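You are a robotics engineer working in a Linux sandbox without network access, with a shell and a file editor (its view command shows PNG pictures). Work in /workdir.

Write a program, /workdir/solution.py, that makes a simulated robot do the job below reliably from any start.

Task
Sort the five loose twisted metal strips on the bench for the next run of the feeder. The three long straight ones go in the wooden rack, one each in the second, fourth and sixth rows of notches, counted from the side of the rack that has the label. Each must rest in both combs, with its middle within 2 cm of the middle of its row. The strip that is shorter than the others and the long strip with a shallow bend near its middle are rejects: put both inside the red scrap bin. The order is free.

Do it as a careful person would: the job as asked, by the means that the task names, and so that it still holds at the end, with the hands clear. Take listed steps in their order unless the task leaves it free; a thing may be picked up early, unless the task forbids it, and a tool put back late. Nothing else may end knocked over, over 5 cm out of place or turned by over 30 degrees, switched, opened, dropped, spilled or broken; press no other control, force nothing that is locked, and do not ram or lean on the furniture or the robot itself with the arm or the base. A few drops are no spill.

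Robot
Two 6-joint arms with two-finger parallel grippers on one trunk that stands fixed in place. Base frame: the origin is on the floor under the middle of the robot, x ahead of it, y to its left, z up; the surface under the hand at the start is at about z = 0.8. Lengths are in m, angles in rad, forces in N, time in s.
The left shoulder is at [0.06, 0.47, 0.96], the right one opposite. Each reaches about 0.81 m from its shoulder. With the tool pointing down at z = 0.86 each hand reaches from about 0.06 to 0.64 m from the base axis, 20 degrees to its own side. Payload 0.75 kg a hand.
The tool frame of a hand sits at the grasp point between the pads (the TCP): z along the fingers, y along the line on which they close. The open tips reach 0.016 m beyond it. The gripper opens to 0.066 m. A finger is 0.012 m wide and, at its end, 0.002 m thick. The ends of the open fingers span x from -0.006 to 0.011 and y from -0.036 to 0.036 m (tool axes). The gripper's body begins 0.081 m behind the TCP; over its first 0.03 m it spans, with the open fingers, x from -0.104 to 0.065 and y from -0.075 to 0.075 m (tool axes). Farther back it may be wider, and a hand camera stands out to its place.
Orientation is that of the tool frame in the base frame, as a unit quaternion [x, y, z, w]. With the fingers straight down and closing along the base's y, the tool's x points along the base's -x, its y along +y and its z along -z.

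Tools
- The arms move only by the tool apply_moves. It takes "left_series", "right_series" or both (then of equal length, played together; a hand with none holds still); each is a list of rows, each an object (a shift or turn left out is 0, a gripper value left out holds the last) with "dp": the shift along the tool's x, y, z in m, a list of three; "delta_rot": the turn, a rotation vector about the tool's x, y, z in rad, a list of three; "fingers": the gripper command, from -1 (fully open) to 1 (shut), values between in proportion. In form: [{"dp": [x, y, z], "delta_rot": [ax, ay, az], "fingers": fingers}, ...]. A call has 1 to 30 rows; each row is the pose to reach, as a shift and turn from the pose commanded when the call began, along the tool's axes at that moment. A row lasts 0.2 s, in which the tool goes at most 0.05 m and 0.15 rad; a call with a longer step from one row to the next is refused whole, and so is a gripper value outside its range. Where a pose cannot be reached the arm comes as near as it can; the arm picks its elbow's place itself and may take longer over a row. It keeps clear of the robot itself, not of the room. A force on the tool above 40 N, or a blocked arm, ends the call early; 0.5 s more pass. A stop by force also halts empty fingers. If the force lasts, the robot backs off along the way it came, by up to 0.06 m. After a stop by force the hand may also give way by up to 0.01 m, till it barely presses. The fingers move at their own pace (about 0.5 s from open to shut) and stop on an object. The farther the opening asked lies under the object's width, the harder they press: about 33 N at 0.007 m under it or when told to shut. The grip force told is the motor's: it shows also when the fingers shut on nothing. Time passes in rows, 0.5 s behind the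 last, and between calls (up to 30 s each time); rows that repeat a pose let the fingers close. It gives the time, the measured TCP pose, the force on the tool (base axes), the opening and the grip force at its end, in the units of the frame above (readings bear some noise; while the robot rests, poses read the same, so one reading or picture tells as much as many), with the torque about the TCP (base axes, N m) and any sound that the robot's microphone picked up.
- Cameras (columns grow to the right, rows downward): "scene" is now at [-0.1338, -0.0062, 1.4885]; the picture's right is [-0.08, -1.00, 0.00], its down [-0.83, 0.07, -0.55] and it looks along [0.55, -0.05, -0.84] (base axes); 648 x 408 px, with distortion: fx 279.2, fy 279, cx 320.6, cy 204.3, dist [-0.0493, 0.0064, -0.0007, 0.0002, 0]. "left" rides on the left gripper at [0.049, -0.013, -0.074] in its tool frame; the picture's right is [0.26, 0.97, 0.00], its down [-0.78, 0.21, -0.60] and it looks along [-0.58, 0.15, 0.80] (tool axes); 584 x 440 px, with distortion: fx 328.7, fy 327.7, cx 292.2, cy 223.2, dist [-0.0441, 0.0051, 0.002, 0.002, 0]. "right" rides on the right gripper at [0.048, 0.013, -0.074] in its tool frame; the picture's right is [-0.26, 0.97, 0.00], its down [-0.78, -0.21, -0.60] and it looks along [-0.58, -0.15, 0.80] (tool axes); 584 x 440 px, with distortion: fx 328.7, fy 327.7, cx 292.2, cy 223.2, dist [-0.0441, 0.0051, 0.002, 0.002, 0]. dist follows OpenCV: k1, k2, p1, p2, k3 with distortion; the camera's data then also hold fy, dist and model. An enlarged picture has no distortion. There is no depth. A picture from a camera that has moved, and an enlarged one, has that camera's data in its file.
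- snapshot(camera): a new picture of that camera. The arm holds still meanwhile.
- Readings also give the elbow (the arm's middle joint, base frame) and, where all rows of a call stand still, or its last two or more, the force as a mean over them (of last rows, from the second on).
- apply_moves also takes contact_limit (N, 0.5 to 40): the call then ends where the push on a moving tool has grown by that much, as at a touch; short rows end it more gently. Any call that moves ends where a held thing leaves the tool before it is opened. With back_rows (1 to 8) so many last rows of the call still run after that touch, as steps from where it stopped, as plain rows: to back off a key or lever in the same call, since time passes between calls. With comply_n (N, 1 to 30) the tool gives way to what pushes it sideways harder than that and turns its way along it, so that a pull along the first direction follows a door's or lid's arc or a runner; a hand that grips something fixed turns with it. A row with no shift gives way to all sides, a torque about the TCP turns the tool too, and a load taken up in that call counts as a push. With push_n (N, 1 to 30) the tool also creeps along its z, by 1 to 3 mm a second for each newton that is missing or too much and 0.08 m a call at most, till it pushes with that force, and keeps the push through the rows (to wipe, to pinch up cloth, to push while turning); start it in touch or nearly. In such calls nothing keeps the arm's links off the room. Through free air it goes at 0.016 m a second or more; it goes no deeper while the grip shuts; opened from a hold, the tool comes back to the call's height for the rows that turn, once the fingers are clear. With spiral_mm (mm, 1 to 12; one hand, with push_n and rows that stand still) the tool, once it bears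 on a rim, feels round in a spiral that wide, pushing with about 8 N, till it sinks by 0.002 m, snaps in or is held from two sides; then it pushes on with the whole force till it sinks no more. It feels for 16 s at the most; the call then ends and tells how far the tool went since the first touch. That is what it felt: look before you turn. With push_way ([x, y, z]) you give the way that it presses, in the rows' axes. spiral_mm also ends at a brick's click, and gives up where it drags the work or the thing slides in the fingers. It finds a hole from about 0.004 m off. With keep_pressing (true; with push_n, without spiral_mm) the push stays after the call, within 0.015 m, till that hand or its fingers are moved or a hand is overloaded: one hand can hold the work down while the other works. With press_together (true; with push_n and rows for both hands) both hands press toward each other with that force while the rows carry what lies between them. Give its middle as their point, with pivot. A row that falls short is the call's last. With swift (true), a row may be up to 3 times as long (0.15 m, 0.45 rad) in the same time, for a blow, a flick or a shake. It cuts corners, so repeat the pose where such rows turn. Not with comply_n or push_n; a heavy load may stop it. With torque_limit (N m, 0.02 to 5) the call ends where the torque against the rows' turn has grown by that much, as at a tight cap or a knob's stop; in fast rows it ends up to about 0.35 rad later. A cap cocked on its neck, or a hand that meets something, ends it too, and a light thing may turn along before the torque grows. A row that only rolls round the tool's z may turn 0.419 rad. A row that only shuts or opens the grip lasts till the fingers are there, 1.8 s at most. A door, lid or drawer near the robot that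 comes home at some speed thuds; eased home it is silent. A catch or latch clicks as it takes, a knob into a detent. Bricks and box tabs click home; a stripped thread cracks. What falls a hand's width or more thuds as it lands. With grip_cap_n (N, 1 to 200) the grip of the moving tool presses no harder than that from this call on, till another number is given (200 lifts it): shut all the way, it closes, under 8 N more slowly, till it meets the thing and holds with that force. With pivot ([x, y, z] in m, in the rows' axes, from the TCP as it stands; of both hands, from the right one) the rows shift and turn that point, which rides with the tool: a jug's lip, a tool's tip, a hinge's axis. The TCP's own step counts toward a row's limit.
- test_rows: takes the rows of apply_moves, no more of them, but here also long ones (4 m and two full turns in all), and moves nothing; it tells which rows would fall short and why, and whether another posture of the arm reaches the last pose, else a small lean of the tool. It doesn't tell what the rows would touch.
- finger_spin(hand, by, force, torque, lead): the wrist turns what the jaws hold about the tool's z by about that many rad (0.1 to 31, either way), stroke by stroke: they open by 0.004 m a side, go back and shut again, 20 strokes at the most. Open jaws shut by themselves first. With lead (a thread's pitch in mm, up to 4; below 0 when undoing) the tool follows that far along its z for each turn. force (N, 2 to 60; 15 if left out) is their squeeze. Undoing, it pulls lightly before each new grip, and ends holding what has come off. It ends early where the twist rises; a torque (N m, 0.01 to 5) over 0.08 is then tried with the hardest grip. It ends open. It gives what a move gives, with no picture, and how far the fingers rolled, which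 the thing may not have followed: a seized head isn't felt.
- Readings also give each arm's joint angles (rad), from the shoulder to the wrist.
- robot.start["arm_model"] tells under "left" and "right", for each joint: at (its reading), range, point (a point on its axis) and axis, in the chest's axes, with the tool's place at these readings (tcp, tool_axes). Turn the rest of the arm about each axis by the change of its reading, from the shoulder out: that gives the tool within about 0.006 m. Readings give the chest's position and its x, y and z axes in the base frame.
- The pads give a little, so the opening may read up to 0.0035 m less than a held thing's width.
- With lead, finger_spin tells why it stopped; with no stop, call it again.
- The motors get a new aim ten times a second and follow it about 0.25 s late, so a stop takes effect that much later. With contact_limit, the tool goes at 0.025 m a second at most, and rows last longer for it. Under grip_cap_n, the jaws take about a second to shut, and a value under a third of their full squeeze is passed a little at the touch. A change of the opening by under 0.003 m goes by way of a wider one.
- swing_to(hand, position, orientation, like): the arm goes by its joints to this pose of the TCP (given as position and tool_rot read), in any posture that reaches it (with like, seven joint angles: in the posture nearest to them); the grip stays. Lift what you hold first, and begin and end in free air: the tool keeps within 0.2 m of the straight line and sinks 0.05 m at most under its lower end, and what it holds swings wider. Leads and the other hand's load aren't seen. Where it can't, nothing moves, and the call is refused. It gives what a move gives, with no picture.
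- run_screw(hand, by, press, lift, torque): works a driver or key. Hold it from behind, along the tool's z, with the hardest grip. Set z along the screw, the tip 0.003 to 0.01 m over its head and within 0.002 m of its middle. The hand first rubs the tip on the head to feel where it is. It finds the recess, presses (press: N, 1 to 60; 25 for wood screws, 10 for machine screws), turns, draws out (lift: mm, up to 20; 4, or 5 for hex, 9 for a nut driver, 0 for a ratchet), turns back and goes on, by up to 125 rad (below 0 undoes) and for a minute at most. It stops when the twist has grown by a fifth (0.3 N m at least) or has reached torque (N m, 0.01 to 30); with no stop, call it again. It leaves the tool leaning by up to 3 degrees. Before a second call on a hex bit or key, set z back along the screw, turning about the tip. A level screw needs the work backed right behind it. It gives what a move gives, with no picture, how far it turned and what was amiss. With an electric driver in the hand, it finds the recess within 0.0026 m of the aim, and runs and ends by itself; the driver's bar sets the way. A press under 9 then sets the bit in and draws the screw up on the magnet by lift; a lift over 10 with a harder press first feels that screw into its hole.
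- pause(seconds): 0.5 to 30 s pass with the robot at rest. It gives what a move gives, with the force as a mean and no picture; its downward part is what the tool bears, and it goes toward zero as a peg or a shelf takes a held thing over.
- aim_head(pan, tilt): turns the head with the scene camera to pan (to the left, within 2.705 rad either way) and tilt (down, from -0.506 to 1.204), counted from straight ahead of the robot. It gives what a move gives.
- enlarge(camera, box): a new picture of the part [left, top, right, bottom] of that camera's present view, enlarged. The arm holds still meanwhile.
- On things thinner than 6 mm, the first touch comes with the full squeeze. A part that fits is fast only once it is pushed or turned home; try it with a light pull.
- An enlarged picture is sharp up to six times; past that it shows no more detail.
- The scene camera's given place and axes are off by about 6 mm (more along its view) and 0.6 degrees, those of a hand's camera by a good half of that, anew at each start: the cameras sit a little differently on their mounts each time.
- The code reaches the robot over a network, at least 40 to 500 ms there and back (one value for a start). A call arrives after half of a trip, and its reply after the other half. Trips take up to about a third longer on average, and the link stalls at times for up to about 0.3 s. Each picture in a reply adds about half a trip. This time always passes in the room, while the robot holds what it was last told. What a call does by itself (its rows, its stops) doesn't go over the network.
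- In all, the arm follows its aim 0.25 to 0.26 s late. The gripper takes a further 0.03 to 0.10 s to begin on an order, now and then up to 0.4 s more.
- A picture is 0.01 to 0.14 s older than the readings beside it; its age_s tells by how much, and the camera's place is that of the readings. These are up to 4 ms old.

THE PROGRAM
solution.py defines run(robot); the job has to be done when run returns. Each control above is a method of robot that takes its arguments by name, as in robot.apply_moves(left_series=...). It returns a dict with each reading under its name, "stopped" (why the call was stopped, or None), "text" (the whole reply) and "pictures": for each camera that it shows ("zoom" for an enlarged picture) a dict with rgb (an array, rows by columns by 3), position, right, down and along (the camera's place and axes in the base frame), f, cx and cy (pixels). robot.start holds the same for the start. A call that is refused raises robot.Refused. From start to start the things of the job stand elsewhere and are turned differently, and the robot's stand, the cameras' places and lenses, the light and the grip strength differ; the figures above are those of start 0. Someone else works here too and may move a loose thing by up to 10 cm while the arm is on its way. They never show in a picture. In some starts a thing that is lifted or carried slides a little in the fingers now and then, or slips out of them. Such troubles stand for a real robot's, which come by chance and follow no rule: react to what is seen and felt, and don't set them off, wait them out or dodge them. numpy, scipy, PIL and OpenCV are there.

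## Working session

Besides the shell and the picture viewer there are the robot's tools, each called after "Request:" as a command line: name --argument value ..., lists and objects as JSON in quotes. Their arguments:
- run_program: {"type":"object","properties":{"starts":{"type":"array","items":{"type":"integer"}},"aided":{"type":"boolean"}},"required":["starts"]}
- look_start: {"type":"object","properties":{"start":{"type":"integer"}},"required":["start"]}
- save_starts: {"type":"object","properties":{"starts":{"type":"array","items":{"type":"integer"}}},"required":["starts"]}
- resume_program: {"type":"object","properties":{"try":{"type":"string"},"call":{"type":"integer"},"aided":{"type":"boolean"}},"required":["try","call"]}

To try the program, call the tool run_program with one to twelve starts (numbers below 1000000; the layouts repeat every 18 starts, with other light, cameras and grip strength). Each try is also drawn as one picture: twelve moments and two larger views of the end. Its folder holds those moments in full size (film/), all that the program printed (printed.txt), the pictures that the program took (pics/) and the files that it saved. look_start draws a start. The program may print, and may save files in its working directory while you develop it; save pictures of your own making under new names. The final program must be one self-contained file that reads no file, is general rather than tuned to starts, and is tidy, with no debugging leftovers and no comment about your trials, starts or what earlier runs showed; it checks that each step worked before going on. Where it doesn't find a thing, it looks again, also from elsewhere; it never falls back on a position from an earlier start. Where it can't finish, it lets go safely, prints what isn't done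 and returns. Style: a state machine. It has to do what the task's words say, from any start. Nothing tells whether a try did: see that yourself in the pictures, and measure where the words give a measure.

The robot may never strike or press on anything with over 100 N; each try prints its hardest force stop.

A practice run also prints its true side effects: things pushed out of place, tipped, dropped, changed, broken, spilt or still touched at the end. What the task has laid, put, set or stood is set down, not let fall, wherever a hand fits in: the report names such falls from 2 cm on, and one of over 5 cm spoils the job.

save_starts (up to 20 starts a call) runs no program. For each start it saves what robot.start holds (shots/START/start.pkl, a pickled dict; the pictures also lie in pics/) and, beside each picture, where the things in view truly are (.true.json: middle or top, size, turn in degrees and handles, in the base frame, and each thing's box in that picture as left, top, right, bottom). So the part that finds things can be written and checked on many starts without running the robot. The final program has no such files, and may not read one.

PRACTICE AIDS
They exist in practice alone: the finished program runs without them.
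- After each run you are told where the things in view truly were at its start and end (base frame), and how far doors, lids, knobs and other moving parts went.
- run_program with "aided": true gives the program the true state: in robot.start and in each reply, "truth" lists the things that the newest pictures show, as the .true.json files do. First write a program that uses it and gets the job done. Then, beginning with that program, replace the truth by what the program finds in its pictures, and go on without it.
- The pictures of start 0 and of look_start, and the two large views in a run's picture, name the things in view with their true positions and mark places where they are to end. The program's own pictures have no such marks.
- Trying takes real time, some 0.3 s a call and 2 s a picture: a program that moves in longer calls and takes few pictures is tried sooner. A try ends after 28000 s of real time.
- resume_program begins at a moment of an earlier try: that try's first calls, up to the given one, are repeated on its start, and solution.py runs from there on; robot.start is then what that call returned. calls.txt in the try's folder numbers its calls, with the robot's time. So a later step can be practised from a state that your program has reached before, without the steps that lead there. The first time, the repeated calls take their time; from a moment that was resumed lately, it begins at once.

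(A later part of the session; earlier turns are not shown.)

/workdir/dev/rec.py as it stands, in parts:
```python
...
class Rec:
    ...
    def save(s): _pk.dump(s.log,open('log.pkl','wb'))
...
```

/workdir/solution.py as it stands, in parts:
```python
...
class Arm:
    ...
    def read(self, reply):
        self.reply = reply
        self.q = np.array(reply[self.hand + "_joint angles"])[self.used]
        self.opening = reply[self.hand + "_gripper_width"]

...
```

Request:
run_program --starts '[452418,642272,835342,918522,323688,780140,586660,453253,585237]'

```text
start 452418: the program ran to its end; ended at 542 s after 255 calls; force stops 0; side effects: none; picture: runs/026_start452418/film.png
truly, at the start (base frame, m): twisted metal strip middle [0.431, -0.325, 0.809], turned -90.0 degrees; sixth rack groove top [0.64, -0.28, 0.824], turned -90.0 degrees; twisted metal strip middle [0.328, -0.314, 0.809], turned -90.0 degrees; fourth rack groove top [0.58, -0.28, 0.824], turned -90.0 degrees; twisted metal strip middle [0.231, -0.302, 0.809], turned -90.0 degrees; second rack groove top [0.52, -0.28, 0.824], turned -90.0 degrees; short twisted strip middle [0.265, 0.236, 0.809], turned -99.0 degrees; red scrap bin middle [0.52, 0.12, 0.862], turned 0.0 degrees; bent twisted strip middle [0.379, 0.12, 0.809], turned -90.0 degrees; second tube brush tuft middle [0.471, 0.402, 0.814], slid to -0.0 (shut 0.0, open 0.002); first tube brush tuft middle [0.479, 0.402, 0.814], slid to -0.0 (shut 0.0, open 0.002); third tube brush tuft middle [0.471, 0.402, 0.806], slid to -0.0 (shut 0.0, open 0.002); red emergency stop middle [0.628, 0.458, 0.892], slid to 0.0 (shut 0.0, open 0.008); brass push rod middle [0.524, 0.55, 0.81], turned -89.0 degrees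; black lift switch middle [0.628, 0.525, 0.876], turned to 0.0 degrees (shut 0.0, open 60.0); wooden strip rack middle [0.565, -0.28, 0.816], turned -90.0 degrees
truly, at the end (base frame, m): twisted metal strip middle [0.641, -0.28, 0.833], turned -90.0 degrees; sixth rack groove top [0.64, -0.28, 0.824], turned -90.0 degrees; twisted metal strip middle [0.58, -0.28, 0.833], turned -90.0 degrees; fourth rack groove top [0.58, -0.28, 0.824], turned -90.0 degrees; twisted metal strip middle [0.52, -0.281, 0.833], turned -90.0 degrees; second rack groove top [0.52, -0.28, 0.824], turned -90.0 degrees; short twisted strip middle [0.574, 0.159, 0.813], turned -92.0 degrees; red scrap bin middle [0.52, 0.12, 0.862], turned 0.0 degrees; bent twisted strip middle [0.558, 0.132, 0.813], turned -95.0 degrees; second tube brush tuft middle [0.471, 0.402, 0.814], slid to -0.0 (shut 0.0, open 0.002); first tube brush tuft middle [0.479, 0.402, 0.814], slid to -0.0 (shut 0.0, open 0.002); third tube brush tuft middle [0.471, 0.402, 0.806], slid to -0.0 (shut 0.0, open 0.002); red emergency stop middle [0.628, 0.458, 0.892], slid to 0.0 (shut 0.0, open 0.008); brass push rod middle [0.524, 0.55, 0.81], turned -89.0 degrees; pliers middle [0.571, -0.533, 0.808], turned 0.0 degrees; black lift switch middle [0.628, 0.525, 0.876], turned to 0.0 degrees (shut 0.0, open 60.0)
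truly, parts that move: second tube brush tuft slides from 0 (shut) to 2 (open) mm: -0 at the start, -0 to -0 on the way, -0 at the end; first tube brush tuft slides from 0 (shut) to 2 (open) mm: -0 at the start, -0 to -0 on the way, -0 at the end; third tube brush tuft slides from 0 (shut) to 2 (open) mm: -0 at the start, -0 to -0 on the way, -0 at the end; red emergency stop slides from 0 (shut) to 8 (open) mm: 0 at the start, 0 to 0 on the way, 0 at the end; black lift switch turns from 0 (shut) to 60 (open) degrees: 0 at the start, 0 to 0 on the way, 0 at the end; black pusher bar slides from 0 (shut) to 68 (open) mm: 0 at the start, 0 to 0 on the way, 0 at the end; green feed button slides from 0 (shut) to 5 (open) mm: -0 at the start, -0 to -0 on the way, -0 at the end; fourth tube brush tuft slides from 0 (shut) to 2 (open) mm: -0 at the start, -0 to -0 on the way, -0 at the end
Done: three strips are racked, two are in the bin.

start 642272: the program ran to its end; ended at 613 s after 261 calls; force stops 0; side effects: none; picture: runs/026_start642272/film.png
truly, at the start (base frame, m): twisted metal strip middle [0.442, -0.317, 0.809], turned -90.0 degrees; sixth rack groove top [0.64, -0.28, 0.824], turned -90.0 degrees; twisted metal strip middle [0.314, -0.304, 0.809], turned -90.0 degrees; fourth rack groove top [0.58, -0.28, 0.824], turned -90.0 degrees; twisted metal strip middle [0.219, -0.297, 0.809], turned -90.0 degrees; second rack groove top [0.52, -0.28, 0.824], turned -90.0 degrees; short twisted strip middle [0.244, 0.204, 0.809], turned -88.0 degrees; red scrap bin middle [0.52, 0.12, 0.862], turned 0.0 degrees; bent twisted strip middle [0.352, 0.105, 0.809], turned -74.0 degrees; pliers middle [0.571, -0.533, 0.808], turned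 0.0 degrees; wooden strip rack middle [0.565, -0.28, 0.816], turned -90.0 degrees
truly, at the end (base frame, m): twisted metal strip middle [0.638, -0.28, 0.833], turned -91.0 degrees; sixth rack groove top [0.639, -0.28, 0.824], turned -91.0 degrees; twisted metal strip middle [0.579, -0.279, 0.833], turned -91.0 degrees; fourth rack groove top [0.579, -0.279, 0.824], turned -91.0 degrees; twisted metal strip middle [0.518, -0.278, 0.833], turned -90.0 degrees; second rack groove top [0.519, -0.279, 0.824], turned -91.0 degrees; short twisted strip middle [0.581, 0.16, 0.813], turned -94.0 degrees; red scrap bin middle [0.52, 0.12, 0.862], turned 0.0 degrees; bent twisted strip middle [0.569, 0.125, 0.813], turned -95.0 degrees; second tube brush tuft middle [0.471, 0.402, 0.814], slid to -0.0 (shut 0.0, open 0.002); first tube brush tuft middle [0.479, 0.402, 0.814], slid to -0.0 (shut 0.0, open 0.002); third tube brush tuft middle [0.471, 0.402, 0.806], slid to -0.0 (shut 0.0, open 0.002); fourth tube brush tuft middle [0.479, 0.402, 0.806], slid to -0.0 (shut 0.0, open 0.002); red emergency stop middle [0.628, 0.458, 0.892], slid to 0.0 (shut 0.0, open 0.008); brass push rod middle [0.524, 0.55, 0.81], turned -89.0 degrees; black lift switch middle [0.628, 0.525, 0.876], turned to 0.0 degrees (shut 0.0, open 60.0)
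truly, parts that move: red emergency stop slides from 0 (shut) to 8 (open) mm: 0 at the start, 0 to 0 on the way, 0 at the end; black lift switch turns from 0 (shut) to 60 (open) degrees: 0 at the start, 0 to 0 on the way, 0 at the end; green feed button slides from 0 (shut) to 5 (open) mm: -0 at the start, -0 to -0 on the way, -0 at the end; first tube brush tuft slides from 0 (shut) to 2 (open) mm: -0 at the start, -0 to -0 on the way, -0 at the end; third tube brush tuft slides from 0 (shut) to 2 (open) mm: -0 at the start, -0 to -0 on the way, -0 at the end; second tube brush tuft slides from 0 (shut) to 2 (open) mm: -0 at the start, -0 to -0 on the way, -0 at the end; black pusher bar slides from 0 (shut) to 68 (open) mm: 0 at the start, 0 to 0 on the way, 0 at the end; fourth tube brush tuft slides from 0 (shut) to 2 (open) mm: -0 at the start, -0 to -0 on the way, -0 at the end
Done: three strips are racked, two are in the bin.

start 835342: the program ran to its end; ended at 640 s after 281 calls; force stops 0; side effects: none; picture: runs/026_start835342/film.png
truly, at the start (base frame, m): twisted metal strip middle [0.475, -0.378, 0.809], turned -90.0 degrees; sixth rack groove top [0.69, -0.33, 0.824], turned -90.0 degrees; twisted metal strip middle [0.361, -0.383, 0.809], turned -90.0 degrees; fourth rack groove top [0.63, -0.33, 0.824], turned -90.0 degrees; twisted metal strip middle [0.293, -0.379, 0.809], turned -90.0 degrees; second rack groove top [0.57, -0.33, 0.824], turned -90.0 degrees; short twisted strip middle [0.293, 0.028, 0.809], turned -98.0 degrees; red scrap bin middle [0.57, 0.07, 0.862], turned 0.0 degrees; bent twisted strip middle [0.408, 0.078, 0.809], turned -93.0 degrees; second tube brush tuft middle [0.521, 0.352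, 0.814], slid to -0.0 (shut 0.0, open 0.002); first tube brush tuft middle [0.529, 0.352, 0.814], slid to -0.0 (shut 0.0, open 0.002); third tube brush tuft middle [0.521, 0.352, 0.806], slid to -0.0 (shut 0.0, open 0.002); brass push rod middle [0.574, 0.5, 0.81], turned -89.0 degrees; marker pen middle [0.34, 0.75, 0.809], turned -90.0 degrees
truly, at the end (base frame, m): twisted metal strip middle [0.696, -0.329, 0.833], turned -90.0 degrees; sixth rack groove top [0.696, -0.33, 0.824], turned -90.0 degrees; twisted metal strip middle [0.637, -0.328, 0.833], turned -90.0 degrees; fourth rack groove top [0.636, -0.33, 0.824], turned -90.0 degrees; twisted metal strip middle [0.575, -0.327, 0.833], turned -90.0 degrees; second rack groove top [0.576, -0.33, 0.824], turned -90.0 degrees; short twisted strip middle [0.612, 0.11, 0.813], turned -91.0 degrees; red scrap bin middle [0.57, 0.07, 0.862], turned 0.0 degrees; bent twisted strip middle [0.633, 0.08, 0.813], turned -93.0 degrees; second tube brush tuft middle [0.521, 0.352, 0.814], slid to -0.0 (shut 0.0, open 0.002); first tube brush tuft middle [0.529, 0.352, 0.814], slid to -0.0 (shut 0.0, open 0.002); third tube brush tuft middle [0.521, 0.352, 0.806], slid to -0.0 (shut 0.0, open 0.002); brass push rod middle [0.574, 0.5, 0.81], turned -89.0 degrees
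truly, parts that move: second tube brush tuft slides from 0 (shut) to 2 (open) mm: -0 at the start, -0 to -0 on the way, -0 at the end; first tube brush tuft slides from 0 (shut) to 2 (open) mm: -0 at the start, -0 to -0 on the way, -0 at the end; third tube brush tuft slides from 0 (shut) to 2 (open) mm: -0 at the start, -0 to -0 on the way, -0 at the end; black pusher bar slides from 0 (shut) to 68 (open) mm: 0 at the start, 0 to 0 on the way, 0 at the end; red emergency stop slides from 0 (shut) to 8 (open) mm: 0 at the start, 0 to 0 on the way, 0 at the end; black lift switch turns from 0 (shut) to 60 (open) degrees: 0 at the start, 0 to 0 on the way, 0 at the end; green feed button slides from 0 (shut) to 5 (open) mm: -0 at the start, -0 to -0 on the way, -0 at the end; fourth tube brush tuft slides from 0 (shut) to 2 (open) mm: -0 at the start, -0 to -0 on the way, -0 at the end
Done: three strips are racked, two are in the bin.

start 918522: the program ran to its end; ended at 648 s after 248 calls; force stops 0; side effects: none; picture: runs/026_start918522/film.png
truly, at the start (base frame, m): twisted metal strip middle [0.44, -0.373, 0.809], turned -90.0 degrees; sixth rack groove top [0.64, -0.33, 0.824], turned -90.0 degrees; twisted metal strip middle [0.334, -0.383, 0.809], turned -90.0 degrees; fourth rack groove top [0.58, -0.33, 0.824], turned -90.0 degrees; twisted metal strip middle [0.218, -0.349, 0.809], turned -90.0 degrees; second rack groove top [0.52, -0.33, 0.824], turned -90.0 degrees; short twisted strip middle [0.244, 0.092, 0.809], turned 84.0 degrees; red scrap bin middle [0.532, 0.068, 0.862], turned -170.0 degrees; bent twisted strip middle [0.364, 0.035, 0.809], turned -95.0 degrees; second tube brush tuft middle [0.471,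 0.352, 0.814], slid to -0.0 (shut 0.0, open 0.002); first tube brush tuft middle [0.479, 0.352, 0.814], slid to -0.0 (shut 0.0, open 0.002); third tube brush tuft middle [0.471, 0.352, 0.806], slid to -0.0 (shut 0.0, open 0.002); brass push rod middle [0.524, 0.5, 0.81], turned -89.0 degrees; red emergency stop middle [0.628, 0.408, 0.892], slid to 0.0 (shut 0.0, open 0.008); black lift switch middle [0.628, 0.475, 0.876], turned to 0.0 degrees (shut 0.0, open 60.0); green feed button middle [0.628, 0.54, 0.87], slid to -0.0 (shut 0.0, open 0.005)
truly, at the end (base frame, m): twisted metal strip middle [0.639, -0.329, 0.833], turned -90.0 degrees; sixth rack groove top [0.64, -0.33, 0.824], turned -90.0 degrees; twisted metal strip middle [0.58, -0.329, 0.833], turned -90.0 degrees; fourth rack groove top [0.58, -0.33, 0.824], turned -90.0 degrees; twisted metal strip middle [0.52, -0.33, 0.833], turned -90.0 degrees; second rack groove top [0.52, -0.33, 0.824], turned -90.0 degrees; short twisted strip middle [0.558, 0.113, 0.813], turned 101.0 degrees; red scrap bin middle [0.532, 0.068, 0.862], turned -170.0 degrees; bent twisted strip middle [0.528, 0.077, 0.813], turned -79.0 degrees; second tube brush tuft middle [0.471, 0.352, 0.814], slid to -0.0 (shut 0.0, open 0.002); first tube brush tuft middle [0.479, 0.352, 0.814], slid to -0.0 (shut 0.0, open 0.002); third tube brush tuft middle [0.471, 0.352, 0.806], slid to -0.0 (shut 0.0, open 0.002); fourth tube brush tuft middle [0.479, 0.352, 0.806], slid to -0.0 (shut 0.0, open 0.002); brass push rod middle [0.524, 0.5, 0.81], turned -89.0 degrees; red emergency stop middle [0.628, 0.408, 0.892], slid to 0.0 (shut 0.0, open 0.008); black lift switch middle [0.628, 0.475, 0.876], turned to 0.0 degrees (shut 0.0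, open 60.0)
truly, parts that move: second tube brush tuft slides from 0 (shut) to 2 (open) mm: -0 at the start, -0 to -0 on the way, -0 at the end; first tube brush tuft slides from 0 (shut) to 2 (open) mm: -0 at the start, -0 to -0 on the way, -0 at the end; third tube brush tuft slides from 0 (shut) to 2 (open) mm: -0 at the start, -0 to -0 on the way, -0 at the end; red emergency stop slides from 0 (shut) to 8 (open) mm: 0 at the start, 0 to 0 on the way, 0 at the end; black lift switch turns from 0 (shut) to 60 (open) degrees: 0 at the start, 0 to 0 on the way, 0 at the end; green feed button slides from 0 (shut) to 5 (open) mm: -0 at the start, -0 to -0 on the way, -0 at the end; black pusher bar slides from 0 (shut) to 68 (open) mm: 0 at the start, 0 to 0 on the way, 0 at the end; fourth tube brush tuft slides from 0 (shut) to 2 (open) mm: -0 at the start, -0 to -0 on the way, -0 at the end
Done: three strips are racked, two are in the bin.

start 323688: the program ran to its end; ended at 580 s after 275 calls; force stops 0; side effects: none; picture: runs/026_start323688/film.png
truly, at the start (base frame, m): twisted metal strip middle [0.42, -0.329, 0.809], turned -90.0 degrees; sixth rack groove top [0.64, -0.28, 0.824], turned -90.0 degrees; twisted metal strip middle [0.35, -0.33, 0.809], turned -90.0 degrees; fourth rack groove top [0.58, -0.28, 0.824], turned -90.0 degrees; twisted metal strip middle [0.229, -0.288, 0.809], turned -90.0 degrees; second rack groove top [0.52, -0.28, 0.824], turned -90.0 degrees; short twisted strip middle [0.278, 0.104, 0.809], turned -108.0 degrees; red scrap bin middle [0.533, 0.157, 0.862], turned -179.0 degrees; bent twisted strip middle [0.379, 0.12, 0.809], turned -90.0 degrees; wooden strip rack middle [0.565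, -0.28, 0.816], turned -90.0 degrees; pliers middle [0.571, -0.533, 0.808], turned 0.0 degrees
truly, at the end (base frame, m): twisted metal strip middle [0.639, -0.281, 0.833], turned -90.0 degrees; sixth rack groove top [0.64, -0.28, 0.824], turned -90.0 degrees; twisted metal strip middle [0.581, -0.279, 0.833], turned -90.0 degrees; fourth rack groove top [0.58, -0.28, 0.824], turned -90.0 degrees; twisted metal strip middle [0.519, -0.28, 0.833], turned -90.0 degrees; second rack groove top [0.52, -0.28, 0.824], turned -90.0 degrees; short twisted strip middle [0.594, 0.188, 0.813], turned -91.0 degrees; red scrap bin middle [0.533, 0.157, 0.862], turned -179.0 degrees; bent twisted strip middle [0.579, 0.174, 0.813], turned -94.0 degrees; second tube brush tuft middle [0.471, 0.402, 0.814], slid to -0.0 (shut 0.0, open 0.002); first tube brush tuft middle [0.479, 0.402, 0.814], slid to -0.0 (shut 0.0, open 0.002); third tube brush tuft middle [0.471, 0.402, 0.806], slid to -0.0 (shut 0.0, open 0.002); red emergency stop middle [0.628, 0.458, 0.892], slid to 0.0 (shut 0.0, open 0.008); brass push rod middle [0.524, 0.55, 0.81], turned -89.0 degrees; pliers middle [0.571, -0.533, 0.808], turned 0.0 degrees; black lift switch middle [0.628, 0.525, 0.876], turned to 0.0 degrees (shut 0.0, open 60.0)
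truly, parts that move: first tube brush tuft slides from 0 (shut) to 2 (open) mm: -0 at the start, -0 to -0 on the way, -0 at the end; third tube brush tuft slides from 0 (shut) to 2 (open) mm: -0 at the start, -0 to -0 on the way, -0 at the end; red emergency stop slides from 0 (shut) to 8 (open) mm: 0 at the start, 0 to 0 on the way, 0 at the end; black lift switch turns from 0 (shut) to 60 (open) degrees: 0 at the start, 0 to 0 on the way, 0 at the end; green feed button slides from 0 (shut) to 5 (open) mm: -0 at the start, -0 to -0 on the way, -0 at the end; second tube brush tuft slides from 0 (shut) to 2 (open) mm: -0 at the start, -0 to -0 on the way, -0 at the end; black pusher bar slides from 0 (shut) to 68 (open) mm: 0 at the start, 0 to 0 on the way, 0 at the end; fourth tube brush tuft slides from 0 (shut) to 2 (open) mm: -0 at the start, -0 to -0 on the way, -0 at the end
Done: three strips are racked, two are in the bin.

start 780140: the program ran to its end; ended at 575 s after 255 calls; force stops 0; side effects: none; picture: runs/026_start780140/film.png
truly, at the start (base frame, m): twisted metal strip middle [0.447, -0.276, 0.809], turned -90.0 degrees; sixth rack groove top [0.64, -0.23, 0.824], turned -90.0 degrees; twisted metal strip middle [0.35, -0.271, 0.809], turned -90.0 degrees; fourth rack groove top [0.58, -0.23, 0.824], turned -90.0 degrees; twisted metal strip middle [0.277, -0.271, 0.809], turned -90.0 degrees; second rack groove top [0.52, -0.23, 0.824], turned -90.0 degrees; short twisted strip middle [0.241, 0.046, 0.809], turned 73.0 degrees; red scrap bin middle [0.524, 0.21, 0.862], turned -174.0 degrees; bent twisted strip middle [0.379, 0.17, 0.809], turned -90.0 degrees; wooden strip rack middle [0.565, -0.23,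 0.816], turned -90.0 degrees
truly, at the end (base frame, m): twisted metal strip middle [0.64, -0.232, 0.833], turned -90.0 degrees; sixth rack groove top [0.639, -0.23, 0.824], turned -90.0 degrees; twisted metal strip middle [0.58, -0.229, 0.833], turned -90.0 degrees; fourth rack groove top [0.579, -0.23, 0.824], turned -90.0 degrees; twisted metal strip middle [0.518, -0.228, 0.833], turned -90.0 degrees; second rack groove top [0.519, -0.23, 0.824], turned -90.0 degrees; short twisted strip middle [0.569, 0.254, 0.813], turned 96.0 degrees; red scrap bin middle [0.524, 0.21, 0.862], turned -174.0 degrees; bent twisted strip middle [0.532, 0.218, 0.813], turned -84.0 degrees; second tube brush tuft middle [0.471, 0.452, 0.814], slid to -0.0 (shut 0.0, open 0.002); first tube brush tuft middle [0.479, 0.452, 0.814], slid to -0.0 (shut 0.0, open 0.002); third tube brush tuft middle [0.471, 0.452, 0.806], slid to -0.0 (shut 0.0, open 0.002); fourth tube brush tuft middle [0.479, 0.452, 0.806], slid to -0.0 (shut 0.0, open 0.002); red emergency stop middle [0.628, 0.508, 0.892], slid to 0.0 (shut 0.0, open 0.008); pliers middle [0.571, -0.483, 0.808], turned 0.0 degrees
truly, parts that move: first tube brush tuft slides from 0 (shut) to 2 (open) mm: -0 at the start, -0 to -0 on the way, -0 at the end; third tube brush tuft slides from 0 (shut) to 2 (open) mm: -0 at the start, -0 to -0 on the way, -0 at the end; red emergency stop slides from 0 (shut) to 8 (open) mm: 0 at the start, 0 to 0 on the way, 0 at the end; black lift switch turns from 0 (shut) to 60 (open) degrees: 0 at the start, 0 to 0 on the way, 0 at the end; second tube brush tuft slides from 0 (shut) to 2 (open) mm: -0 at the start, -0 to -0 on the way, -0 at the end; wooden strip lift slides from 0 (shut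) to 50 (open) mm: -0 at the start, -0 to -0 on the way, -0 at the end; green feed button slides from 0 (shut) to 5 (open) mm: -0 at the start, -0 to -0 on the way, -0 at the end; fourth tube brush tuft slides from 0 (shut) to 2 (open) mm: -0 at the start, -0 to -0 on the way, -0 at the end
Done: three strips are racked, two are in the bin.

start 586660: the program ran to its end; ended at 637 s after 256 calls; force stops 0; side effects: none; picture: runs/026_start586660/film.png
truly, at the start (base frame, m): twisted metal strip middle [0.438, -0.36, 0.809], turned -90.0 degrees; sixth rack groove top [0.64, -0.33, 0.824], turned -90.0 degrees; twisted metal strip middle [0.313, -0.356, 0.809], turned -90.0 degrees; fourth rack groove top [0.58, -0.33, 0.824], turned -90.0 degrees; twisted metal strip middle [0.247, -0.345, 0.809], turned -90.0 degrees; second rack groove top [0.52, -0.33, 0.824], turned -90.0 degrees; short twisted strip middle [0.231, 0.027, 0.809], turned 92.0 degrees; red scrap bin middle [0.52, 0.07, 0.862], turned 0.0 degrees; bent twisted strip middle [0.372, -0.022, 0.809], turned 78.0 degrees; second tube brush tuft middle [0.471, 0.352, 0.814], slid to -0.0 (shut 0.0, open 0.002); first tube brush tuft middle [0.479, 0.352, 0.814], slid to -0.0 (shut 0.0, open 0.002); third tube brush tuft middle [0.471, 0.352, 0.806], slid to -0.0 (shut 0.0, open 0.002); brass push rod middle [0.524, 0.5, 0.81], turned -89.0 degrees; red emergency stop middle [0.628, 0.408, 0.892], slid to 0.0 (shut 0.0, open 0.008); black lift switch middle [0.628, 0.475, 0.876], turned to 0.0 degrees (shut 0.0, open 60.0); green feed button middle [0.628, 0.54, 0.87], slid to -0.0 (shut 0.0, open 0.005)
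truly, at the end (base frame, m): twisted metal strip middle [0.643, -0.329, 0.833], turned -90.0 degrees; sixth rack groove top [0.643, -0.33, 0.824], turned -90.0 degrees; twisted metal strip middle [0.583, -0.328, 0.833], turned -90.0 degrees; fourth rack groove top [0.583, -0.33, 0.824], turned -90.0 degrees; twisted metal strip middle [0.522, -0.33, 0.833], turned -90.0 degrees; second rack groove top [0.523, -0.33, 0.824], turned -90.0 degrees; short twisted strip middle [0.567, 0.112, 0.813], turned 89.0 degrees; red scrap bin middle [0.52, 0.07, 0.862], turned 0.0 degrees; bent twisted strip middle [0.543, 0.071, 0.813], turned 87.0 degrees; second tube brush tuft middle [0.471, 0.352, 0.814], slid to -0.0 (shut 0.0, open 0.002); first tube brush tuft middle [0.479, 0.352, 0.814], slid to -0.0 (shut 0.0, open 0.002); third tube brush tuft middle [0.471, 0.352, 0.806], slid to -0.0 (shut 0.0, open 0.002); brass push rod middle [0.524, 0.5, 0.81], turned -89.0 degrees; red emergency stop middle [0.628, 0.408, 0.892], slid to 0.0 (shut 0.0, open 0.008); black lift switch middle [0.628, 0.475, 0.876], turned to 0.0 degrees (shut 0.0, open 60.0); marker pen middle [0.29, 0.75, 0.809], turned -90.0 degrees
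truly, parts that move: second tube brush tuft slides from 0 (shut) to 2 (open) mm: -0 at the start, -0 to -0 on the way, -0 at the end; first tube brush tuft slides from 0 (shut) to 2 (open) mm: -0 at the start, -0 to -0 on the way, -0 at the end; third tube brush tuft slides from 0 (shut) to 2 (open) mm: -0 at the start, -0 to -0 on the way, -0 at the end; red emergency stop slides from 0 (shut) to 8 (open) mm: 0 at the start, 0 to 0 on the way, 0 at the end; black lift switch turns from 0 (shut) to 60 (open) degrees: 0 at the start, 0 to 0 on the way, 0 at the end; green feed button slides from 0 (shut) to 5 (open) mm: -0 at the start, -0 to -0 on the way, -0 at the end; black pusher bar slides from 0 (shut) to 68 (open) mm: 0 at the start, 0 to 0 on the way, 0 at the end; wooden strip lift slides from 0 (shut) to 50 (open) mm: -0 at the start, -0 to -0 on the way, -0 at the end
Done: three strips are racked, two are in the bin.

start 453253: the program ran to its end; ended at 680 s after 272 calls; force stops 0; side effects: none; picture: runs/026_start453253/film.png
truly, at the start (base frame, m): twisted metal strip middle [0.435, -0.378, 0.809], turned -90.0 degrees; sixth rack groove top [0.64, -0.33, 0.824], turned -90.0 degrees; twisted metal strip middle [0.362, -0.378, 0.809], turned -90.0 degrees; fourth rack groove top [0.58, -0.33, 0.824], turned -90.0 degrees; twisted metal strip middle [0.213, -0.349, 0.809], turned -90.0 degrees; second rack groove top [0.52, -0.33, 0.824], turned -90.0 degrees; short twisted strip middle [0.262, 0.002, 0.809], turned -112.0 degrees; red scrap bin middle [0.52, 0.07, 0.862], turned 0.0 degrees; bent twisted strip middle [0.368, 0.064, 0.809], turned -84.0 degrees; second tube brush tuft middle [0.471, 0.352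, 0.814], slid to -0.0 (shut 0.0, open 0.002); wooden strip rack middle [0.565, -0.33, 0.816], turned -90.0 degrees; first tube brush tuft middle [0.479, 0.352, 0.814], slid to -0.0 (shut 0.0, open 0.002); third tube brush tuft middle [0.471, 0.352, 0.806], slid to -0.0 (shut 0.0, open 0.002); brass push rod middle [0.524, 0.5, 0.81], turned -89.0 degrees; pliers middle [0.571, -0.583, 0.808], turned 0.0 degrees; red emergency stop middle [0.628, 0.408, 0.892], slid to 0.0 (shut 0.0, open 0.008)
truly, at the end (base frame, m): twisted metal strip middle [0.641, -0.33, 0.833], turned -90.0 degrees; sixth rack groove top [0.641, -0.33, 0.824], turned -90.0 degrees; twisted metal strip middle [0.582, -0.33, 0.833], turned -90.0 degrees; fourth rack groove top [0.581, -0.33, 0.824], turned -90.0 degrees; twisted metal strip middle [0.522, -0.332, 0.833], turned -90.0 degrees; second rack groove top [0.521, -0.33, 0.824], turned -90.0 degrees; short twisted strip middle [0.586, 0.112, 0.813], turned -89.0 degrees; red scrap bin middle [0.52, 0.07, 0.862], turned 0.0 degrees; bent twisted strip middle [0.574, 0.079, 0.813], turned -90.0 degrees; second tube brush tuft middle [0.471, 0.352, 0.814], slid to -0.0 (shut 0.0, open 0.002); first tube brush tuft middle [0.479, 0.352, 0.814], slid to -0.0 (shut 0.0, open 0.002); third tube brush tuft middle [0.471, 0.352, 0.806], slid to -0.0 (shut 0.0, open 0.002); brass push rod middle [0.524, 0.5, 0.81], turned -89.0 degrees; red emergency stop middle [0.628, 0.408, 0.892], slid to 0.0 (shut 0.0, open 0.008); black lift switch middle [0.628, 0.475, 0.876], turned to 0.0 degrees (shut 0.0, open 60.0); green feed button middle [0.628, 0.54, 0.87], slid to -0.0 (shut 0.0, open 0.005)
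truly, parts that move: second tube brush tuft slides from 0 (shut) to 2 (open) mm: -0 at the start, -0 to -0 on the way, -0 at the end; first tube brush tuft slides from 0 (shut) to 2 (open) mm: -0 at the start, -0 to -0 on the way, -0 at the end; third tube brush tuft slides from 0 (shut) to 2 (open) mm: -0 at the start, -0 to -0 on the way, -0 at the end; red emergency stop slides from 0 (shut) to 8 (open) mm: 0 at the start, 0 to 0 on the way, 0 at the end; black lift switch turns from 0 (shut) to 60 (open) degrees: 0 at the start, 0 to 0 on the way, 0 at the end; green feed button slides from 0 (shut) to 5 (open) mm: -0 at the start, -0 to -0 on the way, -0 at the end; black pusher bar slides from 0 (shut) to 68 (open) mm: 0 at the start, 0 to 0 on the way, 0 at the end; fourth tube brush tuft slides from 0 (shut) to 2 (open) mm: -0 at the start, -0 to -0 on the way, -0 at the end
Done: three strips are racked, two are in the bin.

start 585237: the program ran to its end; ended at 647 s after 260 calls; force stops 0; side effects: none; picture: runs/026_start585237/film.png
truly, at the start (base frame, m): twisted metal strip middle [0.46, -0.38, 0.809], turned -90.0 degrees; sixth rack groove top [0.69, -0.33, 0.824], turned -90.0 degrees; twisted metal strip middle [0.39, -0.375, 0.809], turned -90.0 degrees; fourth rack groove top [0.63, -0.33, 0.824], turned -90.0 degrees; twisted metal strip middle [0.257, -0.338, 0.809], turned -90.0 degrees; second rack groove top [0.57, -0.33, 0.824], turned -90.0 degrees; short twisted strip middle [0.31, 0.093, 0.809], turned -96.0 degrees; red scrap bin middle [0.57, 0.07, 0.862], turned 0.0 degrees; bent twisted strip middle [0.408, 0.078, 0.809], turned -98.0 degrees; second tube brush tuft middle [0.521, 0.352,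 0.814], slid to -0.0 (shut 0.0, open 0.002); first tube brush tuft middle [0.529, 0.352, 0.814], slid to -0.0 (shut 0.0, open 0.002); third tube brush tuft middle [0.521, 0.352, 0.806], slid to -0.0 (shut 0.0, open 0.002); brass push rod middle [0.574, 0.5, 0.81], turned -89.0 degrees; red emergency stop middle [0.678, 0.408, 0.892], slid to 0.0 (shut 0.0, open 0.008); black lift switch middle [0.678, 0.475, 0.876], turned to 0.0 degrees (shut 0.0, open 60.0); green feed button middle [0.678, 0.54, 0.87], slid to -0.0 (shut 0.0, open 0.005)
truly, at the end (base frame, m): twisted metal strip middle [0.697, -0.329, 0.833], turned -90.0 degrees; sixth rack groove top [0.696, -0.33, 0.824], turned -90.0 degrees; twisted metal strip middle [0.635, -0.329, 0.833], turned -90.0 degrees; fourth rack groove top [0.636, -0.33, 0.824], turned -90.0 degrees; twisted metal strip middle [0.575, -0.33, 0.833], turned -90.0 degrees; second rack groove top [0.576, -0.33, 0.824], turned -90.0 degrees; short twisted strip middle [0.629, 0.11, 0.813], turned -91.0 degrees; red scrap bin middle [0.57, 0.07, 0.862], turned 0.0 degrees; bent twisted strip middle [0.614, 0.082, 0.813], turned -93.0 degrees; second tube brush tuft middle [0.521, 0.352, 0.814], slid to -0.0 (shut 0.0, open 0.002); first tube brush tuft middle [0.529, 0.352, 0.814], slid to -0.0 (shut 0.0, open 0.002); third tube brush tuft middle [0.521, 0.352, 0.806], slid to -0.0 (shut 0.0, open 0.002); marker pen middle [0.34, 0.75, 0.809], turned -90.0 degrees
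truly, parts that move: second tube brush tuft slides from 0 (shut) to 2 (open) mm: -0 at the start, -0 to -0 on the way, -0 at the end; first tube brush tuft slides from 0 (shut) to 2 (open) mm: -0 at the start, -0 to -0 on the way, -0 at the end; third tube brush tuft slides from 0 (shut) to 2 (open) mm: -0 at the start, -0 to -0 on the way, -0 at the end; red emergency stop slides from 0 (shut) to 8 (open) mm: 0 at the start, 0 to 0 on the way, 0 at the end; black lift switch turns from 0 (shut) to 60 (open) degrees: 0 at the start, 0 to 0 on the way, 0 at the end; green feed button slides from 0 (shut) to 5 (open) mm: -0 at the start, -0 to -0 on the way, -0 at the end; blue reset button slides from 0 (shut) to 5 (open) mm: -0 at the start, -0 to -0 on the way, -0 at the end; wooden strip lift slides from 0 (shut) to 50 (open) mm: -0 at the start, -0 to -0 on the way, -0 at the end
Done: three strips are racked, two are in the bin.
```

```bash
cd /workdir; md5sum solution.py runs/025_*/solution.py runs/026_*/solution.py | awk '{print $1}' | uniq -c; cat runs/025_*/printed.txt runs/026_*/printed.txt | sort | uniq -c; python - <<'EOF'
import glob
from PIL import Image, ImageDraw
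ims=[]
for d in sorted(glob.glob('runs/025_*')+glob.glob('runs/026_*')):
    im=Image.open(sorted(glob.glob(d+'/film/*.png'))[-1]).convert('RGB'); w,h=im.size
    c=im.crop((int(w*.22),int(h*.28),int(w*.78),int(h*.68))).resize((540,243),Image.LANCZOS); ImageDraw.Draw(c).text((4,4),d.split('start')[1],fill='yellow'); ims.append(c)
M=Image.new('RGB',(540*3,243*6))
for k,c in enumerate(ims): M.paste(c,(540*(k%3),243*(k//3)))
M.save('dev/ends.png')
EOF
```

```text
     19 ddba4866f2cc5e88dfecc05cb7fba98e
     18 Done: three strips are racked, two are in the bin.
```

View /workdir/dev/ends.png

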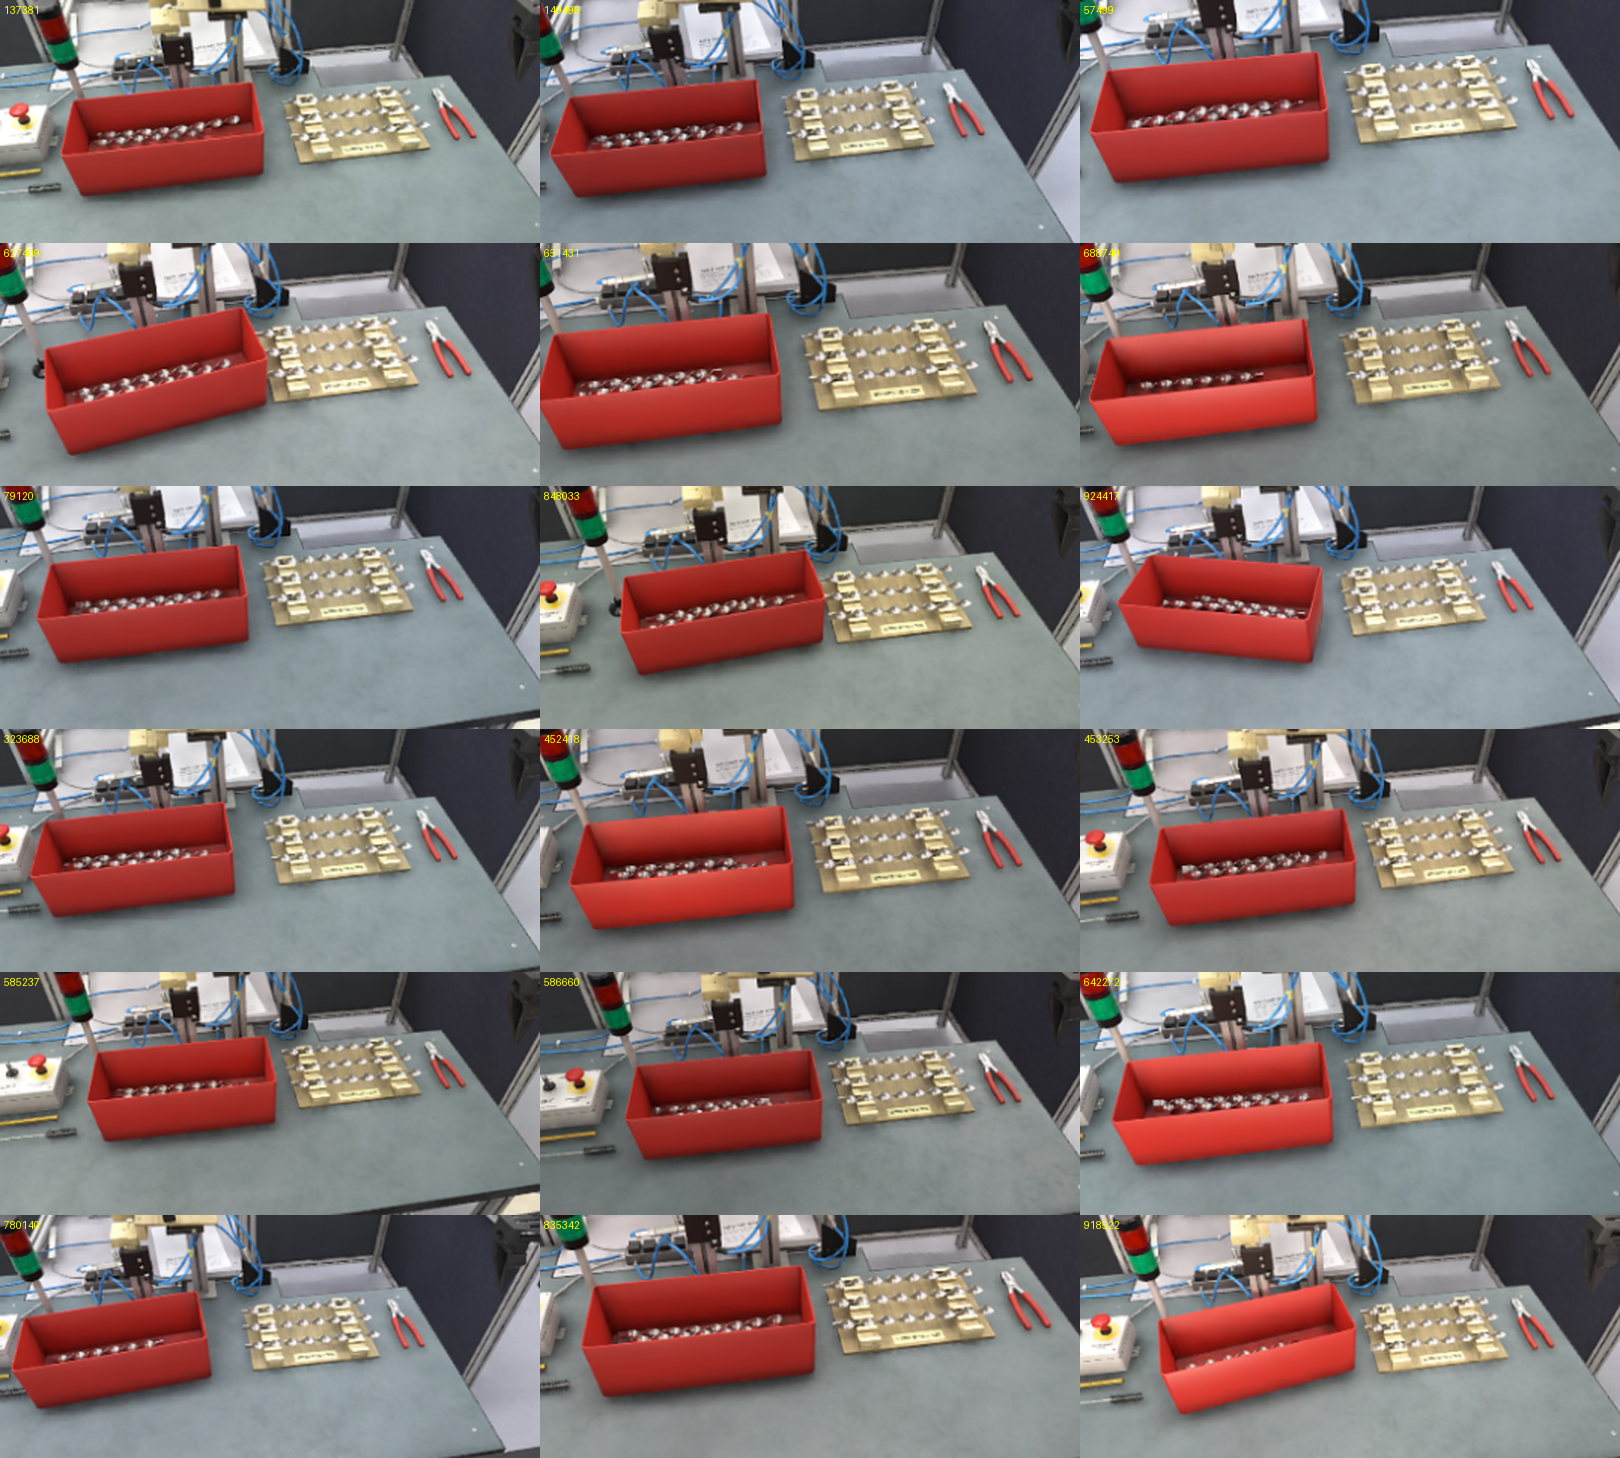

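```bash
cd /workdir && md5sum solution.py bak/sol_final_b.py && python3 -c "import ast;ast.parse(open('solution.py').read());print('parses')" && wc -l solution.py && grep -nE "open\(|truth|pickle|imwrite|\.save\(" solution.py | head
```

```text
ddba4866f2cc5e88dfecc05cb7fba98e  solution.py
ddba4866f2cc5e88dfecc05cb7fba98e  bak/sol_final_b.py
parses
1975 solution.py
```

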